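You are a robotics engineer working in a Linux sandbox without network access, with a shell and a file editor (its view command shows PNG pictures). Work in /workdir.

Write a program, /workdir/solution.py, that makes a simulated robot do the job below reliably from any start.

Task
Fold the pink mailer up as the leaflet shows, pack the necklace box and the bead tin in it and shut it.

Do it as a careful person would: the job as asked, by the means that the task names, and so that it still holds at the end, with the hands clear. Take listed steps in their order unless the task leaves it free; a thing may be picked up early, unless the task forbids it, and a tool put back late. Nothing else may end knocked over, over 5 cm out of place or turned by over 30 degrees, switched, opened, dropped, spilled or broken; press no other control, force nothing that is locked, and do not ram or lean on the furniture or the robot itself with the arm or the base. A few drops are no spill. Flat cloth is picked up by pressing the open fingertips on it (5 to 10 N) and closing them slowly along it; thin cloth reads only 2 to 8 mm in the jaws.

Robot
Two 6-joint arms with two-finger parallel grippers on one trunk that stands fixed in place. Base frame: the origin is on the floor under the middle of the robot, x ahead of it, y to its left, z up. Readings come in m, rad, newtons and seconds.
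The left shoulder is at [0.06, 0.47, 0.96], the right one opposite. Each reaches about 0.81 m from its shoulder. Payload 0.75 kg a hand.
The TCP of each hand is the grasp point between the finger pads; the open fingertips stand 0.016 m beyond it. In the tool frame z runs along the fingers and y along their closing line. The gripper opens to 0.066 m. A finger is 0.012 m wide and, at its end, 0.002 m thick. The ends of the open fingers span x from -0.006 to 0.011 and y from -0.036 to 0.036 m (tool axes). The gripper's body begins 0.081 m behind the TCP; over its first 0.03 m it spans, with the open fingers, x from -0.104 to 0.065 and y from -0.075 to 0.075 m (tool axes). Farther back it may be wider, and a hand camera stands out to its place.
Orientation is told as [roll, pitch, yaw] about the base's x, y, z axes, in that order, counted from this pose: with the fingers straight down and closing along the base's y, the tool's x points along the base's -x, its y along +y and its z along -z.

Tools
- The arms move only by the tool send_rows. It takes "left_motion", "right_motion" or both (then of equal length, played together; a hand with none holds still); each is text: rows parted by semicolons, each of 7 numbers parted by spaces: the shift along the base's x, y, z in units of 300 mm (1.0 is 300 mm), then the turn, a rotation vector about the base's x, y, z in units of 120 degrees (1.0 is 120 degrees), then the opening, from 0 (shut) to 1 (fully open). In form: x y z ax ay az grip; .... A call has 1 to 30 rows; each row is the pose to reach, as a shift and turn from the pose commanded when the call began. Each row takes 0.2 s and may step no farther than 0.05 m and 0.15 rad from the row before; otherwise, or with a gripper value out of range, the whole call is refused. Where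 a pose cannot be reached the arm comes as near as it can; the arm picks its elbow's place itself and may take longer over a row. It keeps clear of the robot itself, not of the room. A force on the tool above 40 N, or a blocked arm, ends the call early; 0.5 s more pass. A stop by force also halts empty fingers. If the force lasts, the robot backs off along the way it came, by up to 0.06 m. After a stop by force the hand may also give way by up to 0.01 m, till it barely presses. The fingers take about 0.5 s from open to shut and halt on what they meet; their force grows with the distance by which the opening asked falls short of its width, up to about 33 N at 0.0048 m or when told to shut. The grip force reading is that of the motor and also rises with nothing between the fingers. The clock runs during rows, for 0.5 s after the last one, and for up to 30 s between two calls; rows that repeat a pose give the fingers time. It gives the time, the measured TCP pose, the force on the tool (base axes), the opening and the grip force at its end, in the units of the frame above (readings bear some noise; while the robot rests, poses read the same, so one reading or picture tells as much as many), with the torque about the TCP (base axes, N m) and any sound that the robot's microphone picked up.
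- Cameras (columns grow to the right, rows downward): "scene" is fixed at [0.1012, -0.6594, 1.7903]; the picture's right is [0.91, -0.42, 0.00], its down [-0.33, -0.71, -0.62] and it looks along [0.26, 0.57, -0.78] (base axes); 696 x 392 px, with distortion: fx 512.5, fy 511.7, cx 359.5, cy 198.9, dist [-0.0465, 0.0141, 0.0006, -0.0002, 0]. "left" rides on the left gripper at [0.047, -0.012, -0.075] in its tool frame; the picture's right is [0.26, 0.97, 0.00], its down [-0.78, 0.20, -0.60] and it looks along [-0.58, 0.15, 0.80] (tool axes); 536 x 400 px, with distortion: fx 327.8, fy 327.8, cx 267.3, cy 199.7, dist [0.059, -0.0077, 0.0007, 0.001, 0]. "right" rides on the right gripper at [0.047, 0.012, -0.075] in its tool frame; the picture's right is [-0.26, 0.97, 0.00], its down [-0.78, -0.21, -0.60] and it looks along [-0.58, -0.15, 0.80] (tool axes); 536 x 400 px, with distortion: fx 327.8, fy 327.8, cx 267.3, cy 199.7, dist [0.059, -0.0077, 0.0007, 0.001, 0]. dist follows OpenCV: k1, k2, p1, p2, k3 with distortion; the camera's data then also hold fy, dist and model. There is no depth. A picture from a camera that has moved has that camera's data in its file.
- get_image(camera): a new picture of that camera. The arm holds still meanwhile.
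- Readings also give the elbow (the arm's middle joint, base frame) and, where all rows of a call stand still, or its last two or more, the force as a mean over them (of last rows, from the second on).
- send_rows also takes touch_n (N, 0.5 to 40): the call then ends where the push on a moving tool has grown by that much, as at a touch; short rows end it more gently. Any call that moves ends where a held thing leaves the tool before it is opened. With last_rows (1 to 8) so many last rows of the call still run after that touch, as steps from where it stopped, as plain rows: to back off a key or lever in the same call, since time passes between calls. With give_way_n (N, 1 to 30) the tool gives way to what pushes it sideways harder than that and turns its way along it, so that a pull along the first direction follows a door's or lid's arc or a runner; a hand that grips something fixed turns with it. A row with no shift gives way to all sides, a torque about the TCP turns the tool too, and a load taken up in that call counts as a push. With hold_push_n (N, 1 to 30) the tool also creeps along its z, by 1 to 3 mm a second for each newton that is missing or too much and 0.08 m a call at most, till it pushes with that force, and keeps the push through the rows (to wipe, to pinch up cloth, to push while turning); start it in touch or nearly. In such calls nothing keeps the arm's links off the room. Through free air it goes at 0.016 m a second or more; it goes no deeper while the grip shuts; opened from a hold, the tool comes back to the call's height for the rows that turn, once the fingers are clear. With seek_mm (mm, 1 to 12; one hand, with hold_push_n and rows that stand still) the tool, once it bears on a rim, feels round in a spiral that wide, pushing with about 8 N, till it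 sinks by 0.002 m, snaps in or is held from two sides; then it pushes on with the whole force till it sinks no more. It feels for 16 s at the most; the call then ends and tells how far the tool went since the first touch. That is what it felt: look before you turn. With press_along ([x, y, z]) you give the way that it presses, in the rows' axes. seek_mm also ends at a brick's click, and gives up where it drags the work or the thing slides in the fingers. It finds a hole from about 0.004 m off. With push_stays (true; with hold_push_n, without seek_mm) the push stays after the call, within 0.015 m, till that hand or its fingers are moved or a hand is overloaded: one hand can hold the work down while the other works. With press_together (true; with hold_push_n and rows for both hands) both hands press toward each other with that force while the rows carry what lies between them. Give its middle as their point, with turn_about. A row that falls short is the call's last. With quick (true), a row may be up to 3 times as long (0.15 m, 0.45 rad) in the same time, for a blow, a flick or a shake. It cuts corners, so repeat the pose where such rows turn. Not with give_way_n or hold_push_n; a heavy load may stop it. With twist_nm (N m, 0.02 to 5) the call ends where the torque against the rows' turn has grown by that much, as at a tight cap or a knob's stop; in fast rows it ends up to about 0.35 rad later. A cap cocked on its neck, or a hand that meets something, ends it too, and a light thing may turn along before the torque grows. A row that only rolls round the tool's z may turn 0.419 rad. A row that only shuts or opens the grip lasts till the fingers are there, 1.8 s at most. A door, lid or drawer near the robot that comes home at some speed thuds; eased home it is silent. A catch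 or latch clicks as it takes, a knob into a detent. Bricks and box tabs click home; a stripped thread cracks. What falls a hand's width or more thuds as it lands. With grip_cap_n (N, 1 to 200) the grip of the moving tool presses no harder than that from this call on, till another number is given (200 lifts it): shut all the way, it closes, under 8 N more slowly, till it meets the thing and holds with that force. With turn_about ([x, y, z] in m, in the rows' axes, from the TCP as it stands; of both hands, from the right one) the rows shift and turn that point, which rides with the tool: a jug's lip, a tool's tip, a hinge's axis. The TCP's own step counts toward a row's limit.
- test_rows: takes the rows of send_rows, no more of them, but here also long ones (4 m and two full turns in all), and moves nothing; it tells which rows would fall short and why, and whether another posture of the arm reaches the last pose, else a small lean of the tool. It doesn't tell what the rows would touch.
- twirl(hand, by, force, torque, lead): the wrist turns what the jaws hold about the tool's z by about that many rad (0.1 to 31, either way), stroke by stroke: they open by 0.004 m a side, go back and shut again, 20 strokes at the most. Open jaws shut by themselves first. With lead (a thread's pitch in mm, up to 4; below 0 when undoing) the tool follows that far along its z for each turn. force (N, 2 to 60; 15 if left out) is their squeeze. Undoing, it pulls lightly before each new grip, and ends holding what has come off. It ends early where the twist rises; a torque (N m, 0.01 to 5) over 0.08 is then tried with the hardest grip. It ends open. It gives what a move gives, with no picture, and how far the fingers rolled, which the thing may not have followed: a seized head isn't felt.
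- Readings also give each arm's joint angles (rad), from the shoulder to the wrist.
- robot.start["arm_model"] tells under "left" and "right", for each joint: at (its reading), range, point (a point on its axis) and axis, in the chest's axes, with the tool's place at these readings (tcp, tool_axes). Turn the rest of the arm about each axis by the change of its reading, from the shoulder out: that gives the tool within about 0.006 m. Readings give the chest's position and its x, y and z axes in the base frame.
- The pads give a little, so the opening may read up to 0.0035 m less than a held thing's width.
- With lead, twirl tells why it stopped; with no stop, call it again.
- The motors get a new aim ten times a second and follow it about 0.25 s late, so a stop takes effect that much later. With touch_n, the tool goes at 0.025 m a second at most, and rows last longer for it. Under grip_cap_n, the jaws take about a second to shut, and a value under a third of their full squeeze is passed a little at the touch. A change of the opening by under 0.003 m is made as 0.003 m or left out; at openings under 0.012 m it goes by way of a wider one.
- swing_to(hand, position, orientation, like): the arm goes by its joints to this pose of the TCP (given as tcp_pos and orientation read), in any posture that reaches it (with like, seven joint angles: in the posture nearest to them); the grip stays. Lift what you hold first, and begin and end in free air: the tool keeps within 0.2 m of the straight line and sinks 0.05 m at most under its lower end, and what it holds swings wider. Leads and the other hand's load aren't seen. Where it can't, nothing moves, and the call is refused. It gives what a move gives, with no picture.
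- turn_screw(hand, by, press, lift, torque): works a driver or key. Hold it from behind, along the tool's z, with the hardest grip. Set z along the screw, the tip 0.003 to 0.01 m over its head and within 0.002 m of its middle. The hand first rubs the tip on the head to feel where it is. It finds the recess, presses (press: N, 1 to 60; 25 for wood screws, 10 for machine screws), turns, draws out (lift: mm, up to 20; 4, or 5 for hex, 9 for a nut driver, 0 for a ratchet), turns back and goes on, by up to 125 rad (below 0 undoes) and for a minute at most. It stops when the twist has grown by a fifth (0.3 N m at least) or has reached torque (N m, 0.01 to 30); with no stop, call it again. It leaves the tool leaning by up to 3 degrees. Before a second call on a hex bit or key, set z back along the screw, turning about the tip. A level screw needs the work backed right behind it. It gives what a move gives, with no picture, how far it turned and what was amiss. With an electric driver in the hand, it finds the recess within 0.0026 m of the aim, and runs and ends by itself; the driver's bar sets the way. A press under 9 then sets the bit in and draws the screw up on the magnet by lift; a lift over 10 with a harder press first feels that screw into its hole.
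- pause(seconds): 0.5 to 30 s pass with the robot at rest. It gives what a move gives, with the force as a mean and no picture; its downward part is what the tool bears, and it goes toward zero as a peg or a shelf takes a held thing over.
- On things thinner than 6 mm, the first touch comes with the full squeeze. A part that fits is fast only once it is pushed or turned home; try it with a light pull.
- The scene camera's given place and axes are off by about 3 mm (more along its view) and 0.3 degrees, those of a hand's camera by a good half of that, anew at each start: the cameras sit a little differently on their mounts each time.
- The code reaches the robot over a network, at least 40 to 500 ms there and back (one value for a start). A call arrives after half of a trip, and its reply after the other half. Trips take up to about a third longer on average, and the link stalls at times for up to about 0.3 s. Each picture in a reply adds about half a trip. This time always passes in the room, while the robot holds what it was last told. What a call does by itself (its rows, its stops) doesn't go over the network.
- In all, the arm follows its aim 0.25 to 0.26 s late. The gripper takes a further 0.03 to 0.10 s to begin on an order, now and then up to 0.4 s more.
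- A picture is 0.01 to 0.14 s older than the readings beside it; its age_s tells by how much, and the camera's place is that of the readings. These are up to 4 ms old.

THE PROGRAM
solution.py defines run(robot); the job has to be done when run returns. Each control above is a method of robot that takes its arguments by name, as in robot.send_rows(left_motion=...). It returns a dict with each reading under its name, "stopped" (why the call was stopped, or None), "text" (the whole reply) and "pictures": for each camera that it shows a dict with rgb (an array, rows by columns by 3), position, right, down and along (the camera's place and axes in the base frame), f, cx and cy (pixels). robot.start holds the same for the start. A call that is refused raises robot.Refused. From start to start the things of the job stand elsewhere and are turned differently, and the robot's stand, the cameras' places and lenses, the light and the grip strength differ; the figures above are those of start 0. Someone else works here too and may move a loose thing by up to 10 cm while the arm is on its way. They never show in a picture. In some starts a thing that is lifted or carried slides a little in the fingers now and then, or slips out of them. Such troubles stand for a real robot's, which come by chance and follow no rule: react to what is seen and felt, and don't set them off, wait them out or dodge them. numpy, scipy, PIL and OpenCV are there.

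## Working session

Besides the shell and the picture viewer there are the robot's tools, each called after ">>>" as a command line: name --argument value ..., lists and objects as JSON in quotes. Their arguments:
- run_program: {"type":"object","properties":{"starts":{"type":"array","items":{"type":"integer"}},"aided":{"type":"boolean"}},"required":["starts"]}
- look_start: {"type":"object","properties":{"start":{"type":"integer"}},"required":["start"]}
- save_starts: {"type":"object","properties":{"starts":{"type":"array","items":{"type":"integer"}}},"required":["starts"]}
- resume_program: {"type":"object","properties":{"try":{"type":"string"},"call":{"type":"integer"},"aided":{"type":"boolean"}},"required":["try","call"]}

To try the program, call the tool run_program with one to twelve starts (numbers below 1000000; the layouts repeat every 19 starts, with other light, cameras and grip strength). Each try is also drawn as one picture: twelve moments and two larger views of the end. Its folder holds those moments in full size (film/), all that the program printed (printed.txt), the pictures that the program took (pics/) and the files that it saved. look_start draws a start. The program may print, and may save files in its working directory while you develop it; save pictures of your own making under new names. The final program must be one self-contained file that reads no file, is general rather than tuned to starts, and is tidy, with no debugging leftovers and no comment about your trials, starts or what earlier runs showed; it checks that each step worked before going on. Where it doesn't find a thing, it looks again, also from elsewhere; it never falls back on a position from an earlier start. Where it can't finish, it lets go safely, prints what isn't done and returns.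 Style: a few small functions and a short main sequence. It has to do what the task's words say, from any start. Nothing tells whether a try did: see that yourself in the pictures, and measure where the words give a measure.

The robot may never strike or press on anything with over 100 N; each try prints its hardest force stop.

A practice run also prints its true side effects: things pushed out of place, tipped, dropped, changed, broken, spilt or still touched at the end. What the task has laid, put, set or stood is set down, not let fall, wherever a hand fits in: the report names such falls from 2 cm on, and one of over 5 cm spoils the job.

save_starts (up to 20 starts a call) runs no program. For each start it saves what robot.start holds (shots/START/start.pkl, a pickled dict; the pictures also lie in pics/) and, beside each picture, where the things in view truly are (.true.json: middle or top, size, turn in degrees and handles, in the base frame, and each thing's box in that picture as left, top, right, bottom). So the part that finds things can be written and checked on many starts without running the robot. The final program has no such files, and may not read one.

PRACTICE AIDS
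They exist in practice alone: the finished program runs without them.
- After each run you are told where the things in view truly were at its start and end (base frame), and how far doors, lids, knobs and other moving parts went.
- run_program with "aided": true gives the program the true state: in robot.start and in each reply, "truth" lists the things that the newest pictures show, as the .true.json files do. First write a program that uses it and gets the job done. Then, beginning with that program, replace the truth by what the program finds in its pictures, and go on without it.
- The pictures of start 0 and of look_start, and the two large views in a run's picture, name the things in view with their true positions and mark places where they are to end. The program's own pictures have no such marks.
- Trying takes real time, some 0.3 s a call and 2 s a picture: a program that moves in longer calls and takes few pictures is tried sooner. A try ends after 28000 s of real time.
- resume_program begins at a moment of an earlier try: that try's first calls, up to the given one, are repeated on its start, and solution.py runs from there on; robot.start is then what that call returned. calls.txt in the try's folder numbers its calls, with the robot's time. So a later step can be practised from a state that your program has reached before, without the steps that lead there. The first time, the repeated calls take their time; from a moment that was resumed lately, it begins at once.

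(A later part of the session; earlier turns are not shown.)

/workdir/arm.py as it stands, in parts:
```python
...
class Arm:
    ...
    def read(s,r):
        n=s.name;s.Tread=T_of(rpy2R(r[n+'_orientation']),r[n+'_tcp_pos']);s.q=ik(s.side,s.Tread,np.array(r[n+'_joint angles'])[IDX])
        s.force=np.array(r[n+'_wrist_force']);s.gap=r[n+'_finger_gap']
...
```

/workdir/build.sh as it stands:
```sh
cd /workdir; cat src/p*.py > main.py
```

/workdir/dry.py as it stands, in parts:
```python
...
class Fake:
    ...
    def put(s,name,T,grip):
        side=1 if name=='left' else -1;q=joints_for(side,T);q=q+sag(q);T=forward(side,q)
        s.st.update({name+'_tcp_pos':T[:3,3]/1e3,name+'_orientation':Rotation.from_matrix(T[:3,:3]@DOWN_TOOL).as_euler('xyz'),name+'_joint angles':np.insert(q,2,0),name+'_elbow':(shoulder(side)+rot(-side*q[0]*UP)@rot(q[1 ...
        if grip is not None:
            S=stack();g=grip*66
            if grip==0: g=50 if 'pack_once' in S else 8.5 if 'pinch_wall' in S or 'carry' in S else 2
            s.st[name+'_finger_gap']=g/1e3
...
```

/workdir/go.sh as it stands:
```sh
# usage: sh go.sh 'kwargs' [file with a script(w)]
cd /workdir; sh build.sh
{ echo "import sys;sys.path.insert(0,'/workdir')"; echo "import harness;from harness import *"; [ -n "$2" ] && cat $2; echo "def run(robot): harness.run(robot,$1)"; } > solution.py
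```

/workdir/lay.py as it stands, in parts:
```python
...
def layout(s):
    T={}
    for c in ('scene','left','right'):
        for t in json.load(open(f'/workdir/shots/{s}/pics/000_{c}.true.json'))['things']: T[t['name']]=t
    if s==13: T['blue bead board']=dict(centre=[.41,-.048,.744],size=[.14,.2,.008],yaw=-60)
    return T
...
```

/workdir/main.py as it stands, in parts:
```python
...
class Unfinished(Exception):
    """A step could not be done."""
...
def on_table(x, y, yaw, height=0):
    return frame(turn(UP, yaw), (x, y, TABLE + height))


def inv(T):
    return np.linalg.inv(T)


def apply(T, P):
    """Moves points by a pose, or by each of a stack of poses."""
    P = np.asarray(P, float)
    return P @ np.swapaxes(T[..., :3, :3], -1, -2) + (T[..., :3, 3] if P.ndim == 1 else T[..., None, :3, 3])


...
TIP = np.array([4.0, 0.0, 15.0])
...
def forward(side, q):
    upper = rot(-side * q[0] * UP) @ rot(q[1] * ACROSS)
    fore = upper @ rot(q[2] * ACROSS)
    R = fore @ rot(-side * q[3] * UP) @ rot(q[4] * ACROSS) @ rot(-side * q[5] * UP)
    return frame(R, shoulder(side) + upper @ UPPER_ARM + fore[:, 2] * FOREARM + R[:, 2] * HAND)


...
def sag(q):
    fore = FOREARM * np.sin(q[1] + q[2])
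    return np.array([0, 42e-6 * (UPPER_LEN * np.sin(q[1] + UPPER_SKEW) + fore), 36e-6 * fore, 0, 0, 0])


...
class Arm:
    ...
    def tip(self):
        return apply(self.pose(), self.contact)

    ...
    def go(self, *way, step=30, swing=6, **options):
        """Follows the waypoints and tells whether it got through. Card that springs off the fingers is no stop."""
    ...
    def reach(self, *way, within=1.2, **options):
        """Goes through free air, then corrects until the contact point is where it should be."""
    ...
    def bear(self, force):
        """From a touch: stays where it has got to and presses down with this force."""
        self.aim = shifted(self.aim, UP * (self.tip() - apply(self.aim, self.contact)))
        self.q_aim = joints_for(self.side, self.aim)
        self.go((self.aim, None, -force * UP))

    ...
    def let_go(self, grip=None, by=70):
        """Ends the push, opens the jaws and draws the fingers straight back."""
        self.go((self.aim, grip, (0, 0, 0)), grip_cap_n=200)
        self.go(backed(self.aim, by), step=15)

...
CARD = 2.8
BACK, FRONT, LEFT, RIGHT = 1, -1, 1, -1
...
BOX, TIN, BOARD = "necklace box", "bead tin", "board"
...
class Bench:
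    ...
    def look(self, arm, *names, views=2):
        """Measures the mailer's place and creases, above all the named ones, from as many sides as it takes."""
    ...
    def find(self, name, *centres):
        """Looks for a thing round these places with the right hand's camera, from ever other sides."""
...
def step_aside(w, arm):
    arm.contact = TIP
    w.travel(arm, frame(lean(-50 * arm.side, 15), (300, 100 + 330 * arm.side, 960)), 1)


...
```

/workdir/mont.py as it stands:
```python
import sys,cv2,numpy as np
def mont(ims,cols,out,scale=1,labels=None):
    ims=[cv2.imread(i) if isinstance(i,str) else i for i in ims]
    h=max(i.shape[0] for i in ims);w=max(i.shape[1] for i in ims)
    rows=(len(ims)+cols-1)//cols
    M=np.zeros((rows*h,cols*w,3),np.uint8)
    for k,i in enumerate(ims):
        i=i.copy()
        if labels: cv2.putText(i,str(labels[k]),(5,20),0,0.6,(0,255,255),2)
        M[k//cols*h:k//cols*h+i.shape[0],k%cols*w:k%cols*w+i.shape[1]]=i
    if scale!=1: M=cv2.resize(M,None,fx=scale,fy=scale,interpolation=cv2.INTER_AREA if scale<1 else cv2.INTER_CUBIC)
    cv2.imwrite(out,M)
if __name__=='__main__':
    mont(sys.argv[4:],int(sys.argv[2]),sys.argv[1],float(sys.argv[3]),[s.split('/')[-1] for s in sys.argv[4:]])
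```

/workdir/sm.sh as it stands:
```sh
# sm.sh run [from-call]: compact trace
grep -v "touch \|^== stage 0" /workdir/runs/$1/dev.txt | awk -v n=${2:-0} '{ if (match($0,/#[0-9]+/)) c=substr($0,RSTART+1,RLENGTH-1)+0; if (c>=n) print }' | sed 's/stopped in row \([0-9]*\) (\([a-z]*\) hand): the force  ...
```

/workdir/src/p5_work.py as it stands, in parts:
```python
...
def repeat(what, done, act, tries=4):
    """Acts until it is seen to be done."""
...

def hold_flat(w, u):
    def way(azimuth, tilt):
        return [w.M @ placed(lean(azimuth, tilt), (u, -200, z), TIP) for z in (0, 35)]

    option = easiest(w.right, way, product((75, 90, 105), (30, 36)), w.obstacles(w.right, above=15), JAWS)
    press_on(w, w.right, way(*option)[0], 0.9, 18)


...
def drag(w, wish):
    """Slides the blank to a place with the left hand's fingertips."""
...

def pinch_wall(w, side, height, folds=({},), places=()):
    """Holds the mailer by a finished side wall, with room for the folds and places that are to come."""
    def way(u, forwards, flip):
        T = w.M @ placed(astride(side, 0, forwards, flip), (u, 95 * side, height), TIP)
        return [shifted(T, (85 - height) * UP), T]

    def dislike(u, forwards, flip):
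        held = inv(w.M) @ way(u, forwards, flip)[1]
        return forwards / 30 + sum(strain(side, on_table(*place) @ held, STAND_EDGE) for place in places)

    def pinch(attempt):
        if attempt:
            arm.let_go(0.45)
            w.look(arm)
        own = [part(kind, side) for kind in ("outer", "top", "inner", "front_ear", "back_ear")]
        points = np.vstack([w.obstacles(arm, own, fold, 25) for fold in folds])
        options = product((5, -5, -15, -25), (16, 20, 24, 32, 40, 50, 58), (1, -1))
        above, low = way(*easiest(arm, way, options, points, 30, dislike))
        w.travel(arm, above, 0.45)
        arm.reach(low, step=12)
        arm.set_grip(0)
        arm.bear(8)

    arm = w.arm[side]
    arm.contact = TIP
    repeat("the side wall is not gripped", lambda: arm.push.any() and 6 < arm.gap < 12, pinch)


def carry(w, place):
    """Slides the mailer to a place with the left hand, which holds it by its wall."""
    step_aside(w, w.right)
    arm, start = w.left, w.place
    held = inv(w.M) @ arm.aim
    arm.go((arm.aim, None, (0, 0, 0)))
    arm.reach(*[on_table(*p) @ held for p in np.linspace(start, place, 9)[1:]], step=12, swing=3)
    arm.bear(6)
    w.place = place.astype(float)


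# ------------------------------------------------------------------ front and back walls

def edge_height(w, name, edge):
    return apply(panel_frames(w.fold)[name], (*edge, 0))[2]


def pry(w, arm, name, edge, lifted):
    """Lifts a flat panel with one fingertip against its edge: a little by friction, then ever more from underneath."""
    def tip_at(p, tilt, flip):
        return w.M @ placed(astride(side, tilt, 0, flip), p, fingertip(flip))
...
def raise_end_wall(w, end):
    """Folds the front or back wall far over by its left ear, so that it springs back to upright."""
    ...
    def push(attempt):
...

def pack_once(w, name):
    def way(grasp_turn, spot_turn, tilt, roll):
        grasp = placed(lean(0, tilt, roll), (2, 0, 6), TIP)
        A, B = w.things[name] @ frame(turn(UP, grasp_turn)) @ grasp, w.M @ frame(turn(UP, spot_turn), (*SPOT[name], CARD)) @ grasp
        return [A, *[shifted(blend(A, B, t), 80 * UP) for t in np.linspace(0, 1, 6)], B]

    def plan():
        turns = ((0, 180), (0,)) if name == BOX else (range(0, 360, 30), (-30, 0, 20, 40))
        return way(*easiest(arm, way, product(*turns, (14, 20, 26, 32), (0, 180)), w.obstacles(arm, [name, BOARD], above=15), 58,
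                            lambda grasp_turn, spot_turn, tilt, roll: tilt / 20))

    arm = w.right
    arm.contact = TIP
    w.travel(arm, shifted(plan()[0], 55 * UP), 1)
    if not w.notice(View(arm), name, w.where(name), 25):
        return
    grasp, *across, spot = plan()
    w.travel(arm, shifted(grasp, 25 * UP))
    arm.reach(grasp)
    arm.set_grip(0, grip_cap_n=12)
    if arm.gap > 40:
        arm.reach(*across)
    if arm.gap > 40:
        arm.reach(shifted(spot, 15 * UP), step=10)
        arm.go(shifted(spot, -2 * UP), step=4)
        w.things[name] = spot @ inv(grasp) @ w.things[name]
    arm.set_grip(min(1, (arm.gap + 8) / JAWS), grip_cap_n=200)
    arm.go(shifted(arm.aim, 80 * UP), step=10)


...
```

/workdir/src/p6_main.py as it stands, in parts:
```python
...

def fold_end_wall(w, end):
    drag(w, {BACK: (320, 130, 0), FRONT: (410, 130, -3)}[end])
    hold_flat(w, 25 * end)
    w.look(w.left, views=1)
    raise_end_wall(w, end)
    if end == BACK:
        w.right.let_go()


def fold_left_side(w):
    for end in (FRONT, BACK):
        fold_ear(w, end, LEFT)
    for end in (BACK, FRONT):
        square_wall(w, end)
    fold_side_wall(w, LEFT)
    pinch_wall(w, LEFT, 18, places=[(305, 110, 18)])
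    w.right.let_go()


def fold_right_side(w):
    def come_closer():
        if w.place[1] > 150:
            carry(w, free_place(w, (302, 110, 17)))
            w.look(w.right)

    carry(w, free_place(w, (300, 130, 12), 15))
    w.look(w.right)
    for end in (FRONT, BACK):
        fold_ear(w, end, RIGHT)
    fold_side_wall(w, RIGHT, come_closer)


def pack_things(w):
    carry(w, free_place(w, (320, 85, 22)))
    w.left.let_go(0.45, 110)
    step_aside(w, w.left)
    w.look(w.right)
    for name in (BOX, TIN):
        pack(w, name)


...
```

```bash
cd /workdir && sh sm.sh 073_start5 0 150
```

```text
 see #707 l2 M319,84,21 e[3.1 0.6 -0.1] lid:-1(-1) flap:84(85) Lw:-10(-10) 
swing_by_grip #707 left left_wing 70
 see #722 l1 M318,83,22 plan[4. 2. -1.] e[4. 1.2 -0.4] lid:-0(-1) Lw:37(37) 
 see #743 l2 M319,83,21 e[2.2 1.2 0.4] lid:-1(-1) flap:84(86) Lw:95(94) 
 see #767 r2 M317,83,21 plan[4. 1. 0.] e[2.4 2.9 -0.5] lid:-1(1) Rw:-0(-1) 
swing_by_grip #767 right right_wing 70
 see #784 r1 M318,83,21 e[3.2 2.6 -0.5] lid:-0(-1) Rw:40(42) 
 !! 797 ['stopped in row 8 (right hand): the held thing left the tool; the commanded pose is now the measured one']
 see #809 r2 M317,82,21 plan[4. 4. -0.] e[0.6 3. -0.5] lid:-0(1) flap:84(85) Rw:92(93) 
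== stage 7 shutting the lid #816 real471
 see #824 l2 M317,83,21 e[3.2 1. -0.1] lid:-0(3) flap:84(83) 
shut_lid #824 t1689
 !! 835 ['stopped in row 27 (left hand): the held thing left the tool; the commanded pose is now the measured one']
 see #851 l2 M317,85,20 e[0. 2.5 -0.3] lid:91(91) flap:89(90) 
== end OK #859 real580
 peek end #860 M[317. 85. 20.] tilt0 front:89.2 back:91.2? lid:91.0? flap:88.6 Lfe:89.5? Lbe:89.6? Lo:89.6 Lt:88.9 Li:90.4 Lw:94.4 Rfe:89.5 Rbe:89.6? 
```

View /workdir/runs/073_start5/film.png

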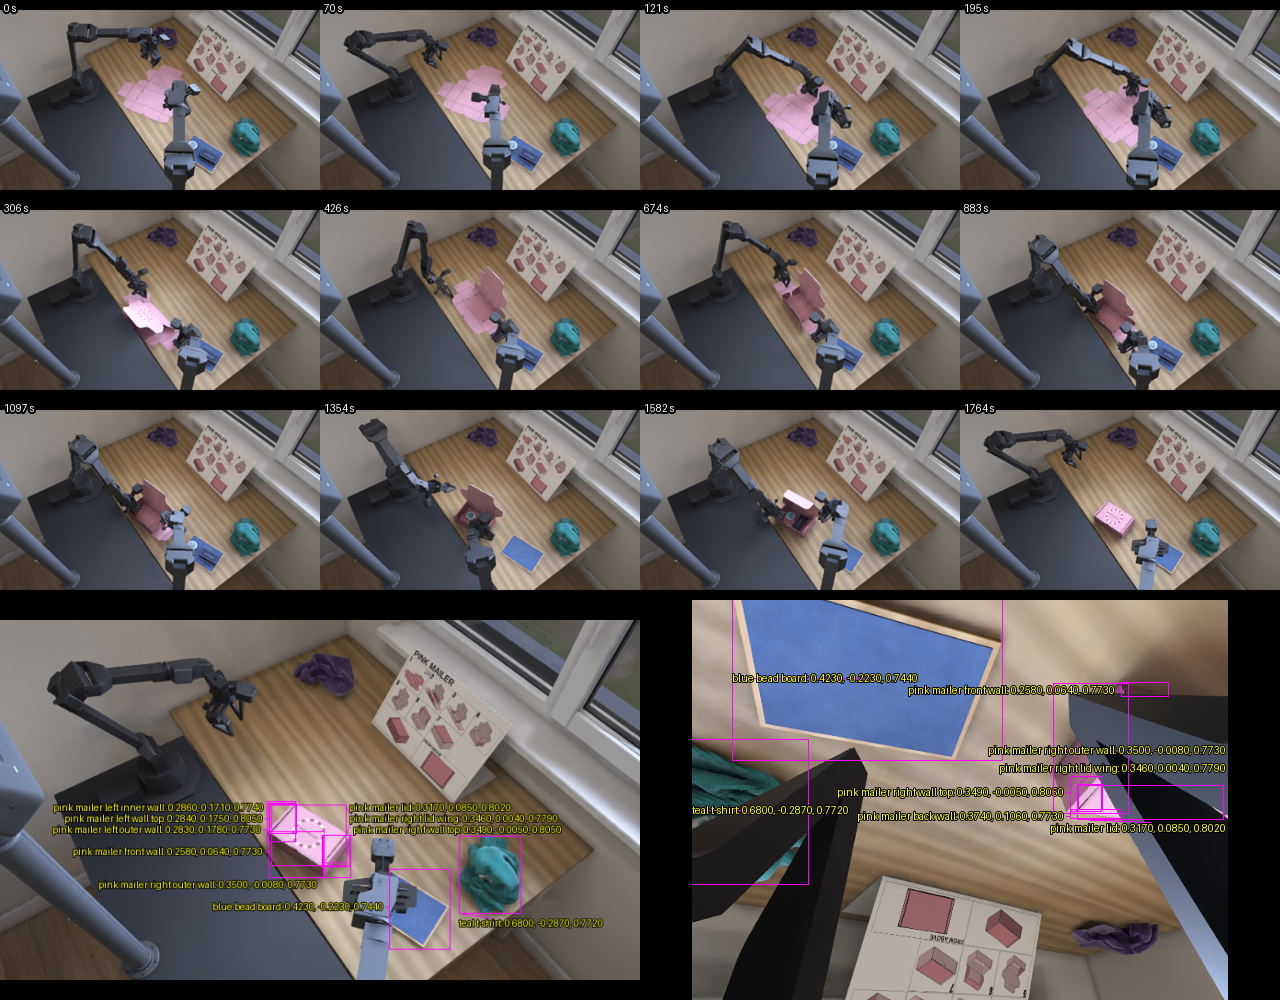

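```bash
cd /workdir && python3 - <<'E'
p='src/p6_main.py';s=open(p).read()
old=s[s.index("def fold_end_wall"):s.index("def fold_left_side")]
new='''def fold_end_wall(w, end):
    def take_hold(attempt):
        if attempt:
            w.right.let_go()
        drag(w, {BACK: (320, 130, 0), FRONT: (410, 130, -3)}[end])
        hold_flat(w, spot)
        w.look(w.left, views=1)

    def held():
        return w.right.push.any() and np.linalg.norm(w.right.tip() - apply(w.M, spot)) < 20

    spot = (25 * end, -200, CARD)
    repeat("the blank is not held down", held, take_hold)
    raise_end_wall(w, end)
    if end == BACK:
        w.right.let_go()


'''
s=s.replace(old,new);open(p,'w').write(s)
p='src/p5_work.py';s=open(p).read()
s=s.replace("def hold_flat(w, u):","def hold_flat(w, spot):").replace("(u, -200, z), TIP) for z in (0, 35)]","(*spot[:2], z), TIP) for z in (0, 35)]")
s=s.replace('''        pack_once(w, name)
        w.find(''','''        pack_once(w, name)
        w.look(w.right, views=1)
        w.find(''')
open(p,'w').write(s)
E
sh build.sh; (python3 dry.py 0 1 2 3 4 5 6 7 8 9 > /tmp/d1.txt 2>&1 &) ; timeout 570 python3 dry.py 10 11 12 13 14 15 16 17 18 > /tmp/d2.txt 2>&1; cat /tmp/d1.txt /tmp/d2.txt | cut -c1-330
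```

```text
0 FAIL the back wall the blank is not held down 82 t163 cpu11
   
1 FAIL the back wall the blank is not held down 90 t193 cpu15
    l body drag 0.82;
2 FAIL the back wall the blank is not held down 79 t158 cpu12
   
3 FAIL the back wall the blank is not held down 82 t168 cpu12
   
4 FAIL the back wall the blank is not held down 78 t160 cpu12
   
5 FAIL the back wall the blank is not held down 82 t164 cpu12
   
6 FAIL the back wall the blank is not held down 78 t149 cpu12
   
7 FAIL the back wall the blank is not held down 81 t166 cpu13
   
8 FAIL the back wall the blank is not held down 78 t160 cpu11
   
10 FAIL the back wall the blank is not held down 69 t138 cpu10
   
11 FAIL the back wall the blank is not held down 81 t160 cpu13
   
12 FAIL the back wall the blank is not held down 88 t179 cpu14
   
13 FAIL the back wall the blank is not held down 81 t165 cpu12
   
14 FAIL the back wall the blank is not held down 78 t157 cpu12
   
15 FAIL the back wall the blank is not held down 84 t172 cpu13
   
16 FAIL the back wall the blank is not held down 78 t154 cpu12
   
17 FAIL the back wall the blank is not held down 80 t165 cpu13
   
18 FAIL the back wall the blank is not held down 78 t153 cpu11
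   
```

```bash
cd /workdir && sed -i 's/np.linalg.norm(w.right.tip() - apply(w.M, spot)) < 20/np.linalg.norm(apply(inv(w.M), w.right.tip())[:2] - spot) < 25/; s/spot = (25 \* end, -200, CARD)/spot = (25 * end, -200)/' src/p6_main.py && sed -i 's/(\*spot\[:2\], z)/(*spot, z)/' src/p5_work.py && sh build.sh; pkill -f dry.py; (python3 dry.py 0 1 2 3 4 5 6 7 8 9 > /tmp/d1.txt 2>&1 &) ; timeout 570 python3 dry.py 10 11 12 13 14 15 16 17 18 > /tmp/d2.txt 2>&1; cat /tmp/d1.txt /tmp/d2.txt | cut -c1-330
```

```text
0 ok 546 t1505 cpu92 [318, 121, 0] [411, 140, -3] [411, 140, -3] [300, 130, 12] [320, 85, 22]
    l body raise_end_wall/grip_from_under 3.48; l body raise_end_wall 3.48; l slack q4 fold_ear/sweep_ear/travel -0.0; l body carry -3.51; l body  -1.63; r slack q4 pack/travel -0.0; l travel pinch_wall/travel 2.86; l body shut_lid -2.8;
1 ok 569 t1550 cpu98 [303, 158, -4] [409, 232, -3] [409, 232, -3] [302, 140, 17] [320, 85, 22]
    l body drag 0.82; l slack q5 raise_end_wall/grip_from_under/travel -0.0; l body raise_end_wall/grip_from_under 2.08; l body raise_end_wall 2.08; l travel pinch_wall/travel -1.49; r body fold_ear/sweep_ear -9.05; l body fold_side_wall/carry 1.23; l body carry 1.96; r travel pack/pack_once/travel -1.03; r body pack/pack_once 2
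2 ok 551 t1514 cpu103 [314, 174, 0] [406, 135, -3] [406, 135, -3] [302, 110, 17] [320, 85, 22]
    l slack q5 raise_end_wall/grip_from_under/travel -0.0; l body raise_end_wall/grip_from_under 3.27; l body raise_end_wall 3.27; l slack q4 square_wall/look/travel -0.0; l slack q4 fold_side_wall/press_top/travel -0.0; l slack q5 fold_side_wall/press_top/travel -0.0; l body carry -6.06; l body fold_side_wall/carry -6.01; l bod
3 ok 553 t1531 cpu96 [321, 178, 0] [406, 196, -2] [406, 196, -2] [302, 110, 17] [320, 85, 22]
    l slack q5 raise_end_wall/grip_from_under/travel -0.0; l body raise_end_wall/grip_from_under 2.96; l body raise_end_wall 2.96; l body carry -6.07; l body fold_side_wall/carry -6.03; l body  -1.62; l travel pinch_wall/travel 2.85; l body shut_lid -2.78;
4 ok 539 t1473 cpu83 [317, 123, 0] [411, 141, -3] [411, 141, -3] [300, 130, 12] [320, 85, 22]
    l body carry -3.52; l body  -1.62; l travel pinch_wall/travel 2.85; l body shut_lid -2.79;
5 ok 539 t1455 cpu93 [320, 149, 0] [406, 167, -2] [406, 167, -2] [300, 130, 12] [320, 85, 22]
    l body raise_end_wall/grip_from_under 0.43; l body raise_end_wall 0.43; l slack q5 fold_side_wall/press_top/travel -0.0; l body carry -3.52; l body  -1.63; l travel pinch_wall/travel 2.89; l slack q4 shut_lid/travel -0.0; l body shut_lid -2.82;
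10 ok 528 t1449 cpu91 [315, 112, 1] [409, 138, -3] [409, 138, -3] [300, 130, 12] [320, 85, 22]
    l body carry -3.52; l body  -1.62; l travel pinch_wall/travel 2.86; l body shut_lid -2.81;
11 ok 547 t1505 cpu96 [323, 203, 0] [406, 172, -4] [406, 172, -4] [312, 120, 17] [320, 85, 22]
    l slack q4 raise_end_wall/look/travel -0.0; l slack q5 fold_side_wall/press_top/travel -0.0; l body carry -1.82; l body fold_side_wall/carry -1.83; l body  -1.63; l travel pinch_wall/travel 2.85; l slack q4 shut_lid/travel -0.0; l body shut_lid -2.83;
12 ok 554 t1519 cpu106 [319, 206, 0] [409, 182, -6] [409, 182, -6] [302, 130, 17] [320, 85, 22]
    l body carry -5.65; l body fold_side_wall/carry -5.26; l body  -1.61; l travel pinch_wall/travel 2.86; l slack q4 shut_lid/travel -0.0; l body shut_lid -2.83;
13 FAIL the back wall the blank is not held down 81 t165 cpu17
   
14 ok 541 t1486 cpu92 [321, 136, 0] [406, 161, -5] [406, 161, -5] [300, 140, 12] [320, 85, 22]
    l slack q4 fold_side_wall/press_top/travel -0.0; l slack q5 fold_side_wall/press_top/travel -0.0; l body carry -3.27; l body  -1.62; l travel pinch_wall/travel 2.84; l slack q4 shut_lid/travel -0.0; l body shut_lid -2.75;
15 ok 553 t1527 cpu82 [309, 129, 0] [410, 173, -3] [410, 173, -3] [302, 110, 17] [320, 85, 22]
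    l slack q5 raise_end_wall/grip_from_under/travel -0.0; l body raise_end_wall/grip_from_under 3.97; l body raise_end_wall 3.97; l slack q4 fold_ear/sweep_ear/travel -0.0; l body carry -6.07; l body fold_side_wall/carry -6.02; l body  -1.61; r slack q4 pack/travel -0.0; l travel pinch_wall/travel 2.89; l slack q4 shut_lid/trav
```

```bash
cd /workdir && cat lay.py | head -20; python3 - <<'E'
from lay import layout
import numpy as np
for s in range(19):
    L=layout(s);f=lambda k:(np.round(np.array(L[k]['centre'][:2])*1e3).astype(int).tolist(),round(L[k]['yaw'])) if k in L else None
    print(s,*[f(k) for k in('pink mailer','blue bead board','necklace box','bead tin')],[(k,f(k)[0]) for k in L if not k.startswith(('pink','blue bead','neck','bead'))])
E
cat top.py | head -30
```

```text
import json,numpy as np
def layout(s):
    T={}
    for c in ('scene','left','right'):
        for t in json.load(open(f'/workdir/shots/{s}/pics/000_{c}.true.json'))['things']: T[t['name']]=t
    if s==13: T['blue bead board']=dict(centre=[.41,-.048,.744],size=[.14,.2,.008],yaw=-60)
    return T
if __name__=='__main__':
  for s in range(19):
    T=layout(s);print(s,[(n[:5],(np.array(T[n]['centre'][:2])*1e3).astype(int).tolist(),T[n]['yaw']) for n in T if 'mailer' not in n])
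  print(T['blue bead board'])
0 ([366, 199], -75) None ([470, -211], -78) ([367, -226], 98) []
1 ([449, 229], -57) ([469, -98], -97) ([509, -102], -93) ([406, -91], 83) []
2 ([378, 106], -67) ([331, -220], -140) ([356, -250], -136) ([289, -171], 40) []
3 ([347, 247], -63) ([291, -178], 175) ([288, -218], 179) ([296, -114], -5) []
4 ([329, 156], -69) ([358, -266], -40) ([384, -235], -36) ([317, -315], 140) []
5 ([392, 225], -60) ([423, -223], -161) ([436, -261], -157) ([401, -162], 19) []
6 ([372, 179], -81) None ([436, -223], 153) ([489, -134], -31) []
7 ([361, 230], -62) ([312, -204], 176) ([309, -244], 180) ([317, -140], -4) []
8 ([336, 216], -98) ([379, -223], -22) ([394, -185], -18) ([355, -282], 158) []
9 ([315, 224], -67) ([339, -222], 8) ([333, -182], 12) ([348, -285], -172) []
10 ([315, 112], -89) ([362, -294], 125) ([330, -316], 129) ([415, -257], -55) []
11 ([421, 281], -87) ([327, -172], 165) ([316, -211], 169) ([343, -110], -15) []
12 ([364, 176], -63) ([331, -169], -22) ([347, -132], -18) ([307, -228], 158) []
13 ([346, 279], -72) ([410, -48], -60) ([443, -30], -57) ([352, -80], 119) []
14 ([342, 220], -84) ([419, -209], 24) ([402, -172], 28) ([445, -267], -156) []
15 ([445, 271], -69) None ([559, -135], -74) ([457, -157], 102) []
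16 ([334, 113], -93) None ([400, -348], -141) ([341, -262], 35) []
17 ([361, 235], -94) ([387, -130], -74) ([425, -119], -70) ([325, -148], 106) []
18 ([323, 196], -70) ([353, -222], -66) ([390, -205], -62) ([295, -248], 114) []
from rect import *
from mont import mont
out=[]
for s in range(19):
    d=pickle.load(open(f'shots/{s}/start.pkl','rb'));cam=d['pictures']['scene']
    x,y=np.meshgrid(np.arange(.95,.1,-.0028),np.arange(.65,-.5,-.0028),indexing='ij')
    p=proj(cam,np.stack([x,y,0*x+.742],-1)).astype('f4');im=cv2.remap(cam['rgb'][...,::-1].copy(),p[...,0],p[...,1],cv2.INTER_LINEAR)
    f=lambda x,y:(int((.65-y)/.0028),int((.95-x)/.0028))
    for x in (.2,.4,.6,.8): cv2.line(im,f(x,.65),f(x,-.5),(0,255,0))
    for y in (.4,.2,0,-.2): cv2.line(im,f(.1,y),f(.95,y),(0,255,0) if y else (0,0,255))
    cv2.circle(im,f(.06,-.47),int(.7/.0028),(255,0,0))
    T={}
    for c in ('scene','left','right'):
        for t in json.load(open(f'shots/{s}/pics/000_{c}.true.json'))['things']: T[t['name']]=t
    for n in('blue bead board','necklace box','bead tin'):
        if n in T:
            t=T[n];b=cv2.boxPoints((t['centre'][:2],t['size'][:2],t['yaw']));cv2.polylines(im,[np.array([f(*q) for q in b])],True,(0,255,255))
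    out.append(im)
mont(out,5,'v/a.png',1,list(range(19)))
```

```bash
cd /workdir && pkill -f dry.py; python3 - <<'E'
p='src/p5_work.py';s=open(p).read()
old=s[s.index("def carry(w, place)"):s.index("# ------------------------------------------------------------------ front and back walls")]
new='''def carry(w, place):
    """Slides the mailer to a place with the left hand, which holds it by its wall."""
    arm = w.left
    for _ in range(3):
        step_aside(w, w.right)
        pinch_wall(w, LEFT, 18, places=[place])
        held = inv(w.M) @ arm.aim
        arm.go((arm.aim, None, (0, 0, 0)))
        arm.reach(*[on_table(*p) @ held for p in np.linspace(w.place, place, 9)[1:]], step=12, swing=3)
        arm.bear(6)
        w.place = place
        w.look(w.right)
        if holds_wall(arm) and (np.abs(w.place - place) < (25, 25, 10)).all():
            return
        arm.let_go(0.45)
        w.look(arm)
    raise Unfinished("the mailer is not moved to its work place")


'''
s=s.replace(old,new)
s=s.replace('''def pinch_wall(w, side, height''','''def holds_wall(arm):
    return arm.push.any() and 6 < arm.gap < 12


def pinch_wall(w, side, height''').replace("lambda: arm.push.any() and 6 < arm.gap < 12, pinch)","lambda: holds_wall(arm), pinch)")
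open(p,'w').write(s)
p='src/p6_main.py';s=open(p).read()
s=s.replace('''(302, 110, 17)))
            w.look(w.right)
''','''(302, 110, 17)))
''').replace('''(300, 130, 12), 15))
    w.look(w.right)
''','''(300, 130, 12), 15))
''').replace('''    step_aside(w, w.left)
    w.look(w.right)
    for name in (BOX''','''    step_aside(w, w.left)
    w.look(w.right, views=1)
    for name in (BOX''')
open(p,'w').write(s)
p='dry.py';s=open(p).read()
s=s.replace("q=q+sag(q);T=forward(side,q)","q=q+sag(q)-getattr(s.w,name).load;T=forward(side,q)")
open(p,'w').write(s)
E
sh go.sh ''; (timeout 300 python3 dry.py 17 > /tmp/d1.txt 2>&1 &) ; V=1 timeout 300 python3 dry.py 13 2>&1 | cut -c1-900; cat /tmp/d1.txt
```

```text
   hold_flat right (75, 30) cost 0+0 slack 0.30 body 41 stand 41 finger 189
   pry left (1,) cost 1+0 slack 0.47 body 83 stand 83 finger 232
   grip_from_under left (0,) cost 0+0 slack 0.33 body 23 stand 23 finger 173
   hold_flat right (75, 36) cost 4+0 slack 0.19 body 31 stand 31 finger 52
   pry left (1,) cost 1+0 slack 0.41 body 37 stand 83 finger 120
   grip_from_under left (-9,) cost 1+2 slack 0.39 body 23 stand 23 finger 118
   pry left (1,) cost 1+0 slack 0.62 body 26 stand 83 finger 38
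   raise_side left (74, 45, 0, 1) cost 3+-7 slack 0.50 body 29 stand 49 finger 41
   grip_from_under left (0,) cost 0+0 slack 0.47 body 42 stand 42 finger 28
   roll_in left (24, 1) cost 164+0 slack -0.04 body 7 stand 57 finger 47
   press_top left (-15, 15, -1) cost 0+0 slack 0.58 body 30 stand 85 finger 67
   repeat left (-5, 16, 1) cost 65+26 slack 0.15 body -2 stand 81 finger 27
   pry right (1,) cost 74+0 slack 0.00 body 30 stand 47 finger 34
   raise_side right (64, 55, 12, 1) cost 9+-1 slack 0.18 body 39 stand 39 finger 48
   grip_from_under right (-9,) cost 5+2 slack 0.18 body 29 stand 29 finger 17
   roll_in right (28, -1) cost 22+0 slack 0.15 body 14 stand 23 finger 44
   press_top right (-15, 0, 1) cost 7+0 slack 0.16 body 19 stand 43 finger 63
   pack_once right (0, 0, 20, 180) cost 23+1 slack 0.08 body 9 stand 11 finger 5
   pack_once right (0, 0, 20, 180) cost 23+1 slack 0.08 body 9 stand 11 finger 5
   pack_once right (120, 20, 32, 180) cost 136+2 slack 0.05 body -7 stand -7 finger -4
   pack_once right (120, 20, 32, 180) cost 136+2 slack 0.05 body -7 stand -7 finger -4
   repeat right (-5, 50, -1) cost 3+2 slack 0.41 body 20 stand 28 finger 4
   swing_by_grip left (0, -1) cost 15+0 slack 0.37 body 44 stand 44 finger 53
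   swing_by_grip left (195, 55, 1) cost 46+0 slack 0.20 body 33 stand 65 finger -1
   repeat left (75, 180) cost 1+-25 slack 0.38 body 19 stand 19 finger 24
   repeat left (-25, 16, -1) cost 25+1 slack 0.57 body 3 stand 11 finger 14
   swing_by_grip right (175, 55, -1) cost 19+0 slack 0.21 body 29 stand 106 finger -1
   repeat right (65, 0) cost 8+-22 slack 0.14 body 38 stand 77 finger 22
   repeat left (-1,) cost 139+0 slack 0.29 body -13 stand -13 finger 19
13 ok 576 t1584 cpu82 [310, 258, 0] [412, 310, -4] [412, 310, -4] [302, 170, 17] [320, 125, 22]
    l slack q4 fold_ear/sweep_ear/look -0.0; l slack q4 fold_ear/travel -0.0; l slack q4 square_wall -0.03; l slack q4 fold_side_wall/roll_in -0.04; l travel pinch_wall/travel -1.44; r slack q2 fold_ear/sweep_ear -0.23; r slack q1 fold_ear/travel -0.02; r slack q2 fold_ear -0.22; r slack q1 fold_ear -0.17; l body fold_side_wall/carry -0.54; r slack q4 fold_side_wall/press_top/travel -0.0; l body carry 0.19; r slack q4 pack/pack_once/travel -0.0; r body pack/pack_once -5.16; l slack q4 shut_lid/travel -0.0; l body shut_lid -4.47;
17 ok 551 t1506 cpu82 [322, 191, 0] [407, 210, -3] [407, 210, -3] [302, 110, 17] [320, 85, 22]
    l slack q4 raise_end_wall/look/travel -0.0; l travel pinch_wall/travel -1.47; l body fold_side_wall/carry 2.7; l body carry 3.76; l body shut_lid -2.74;
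```

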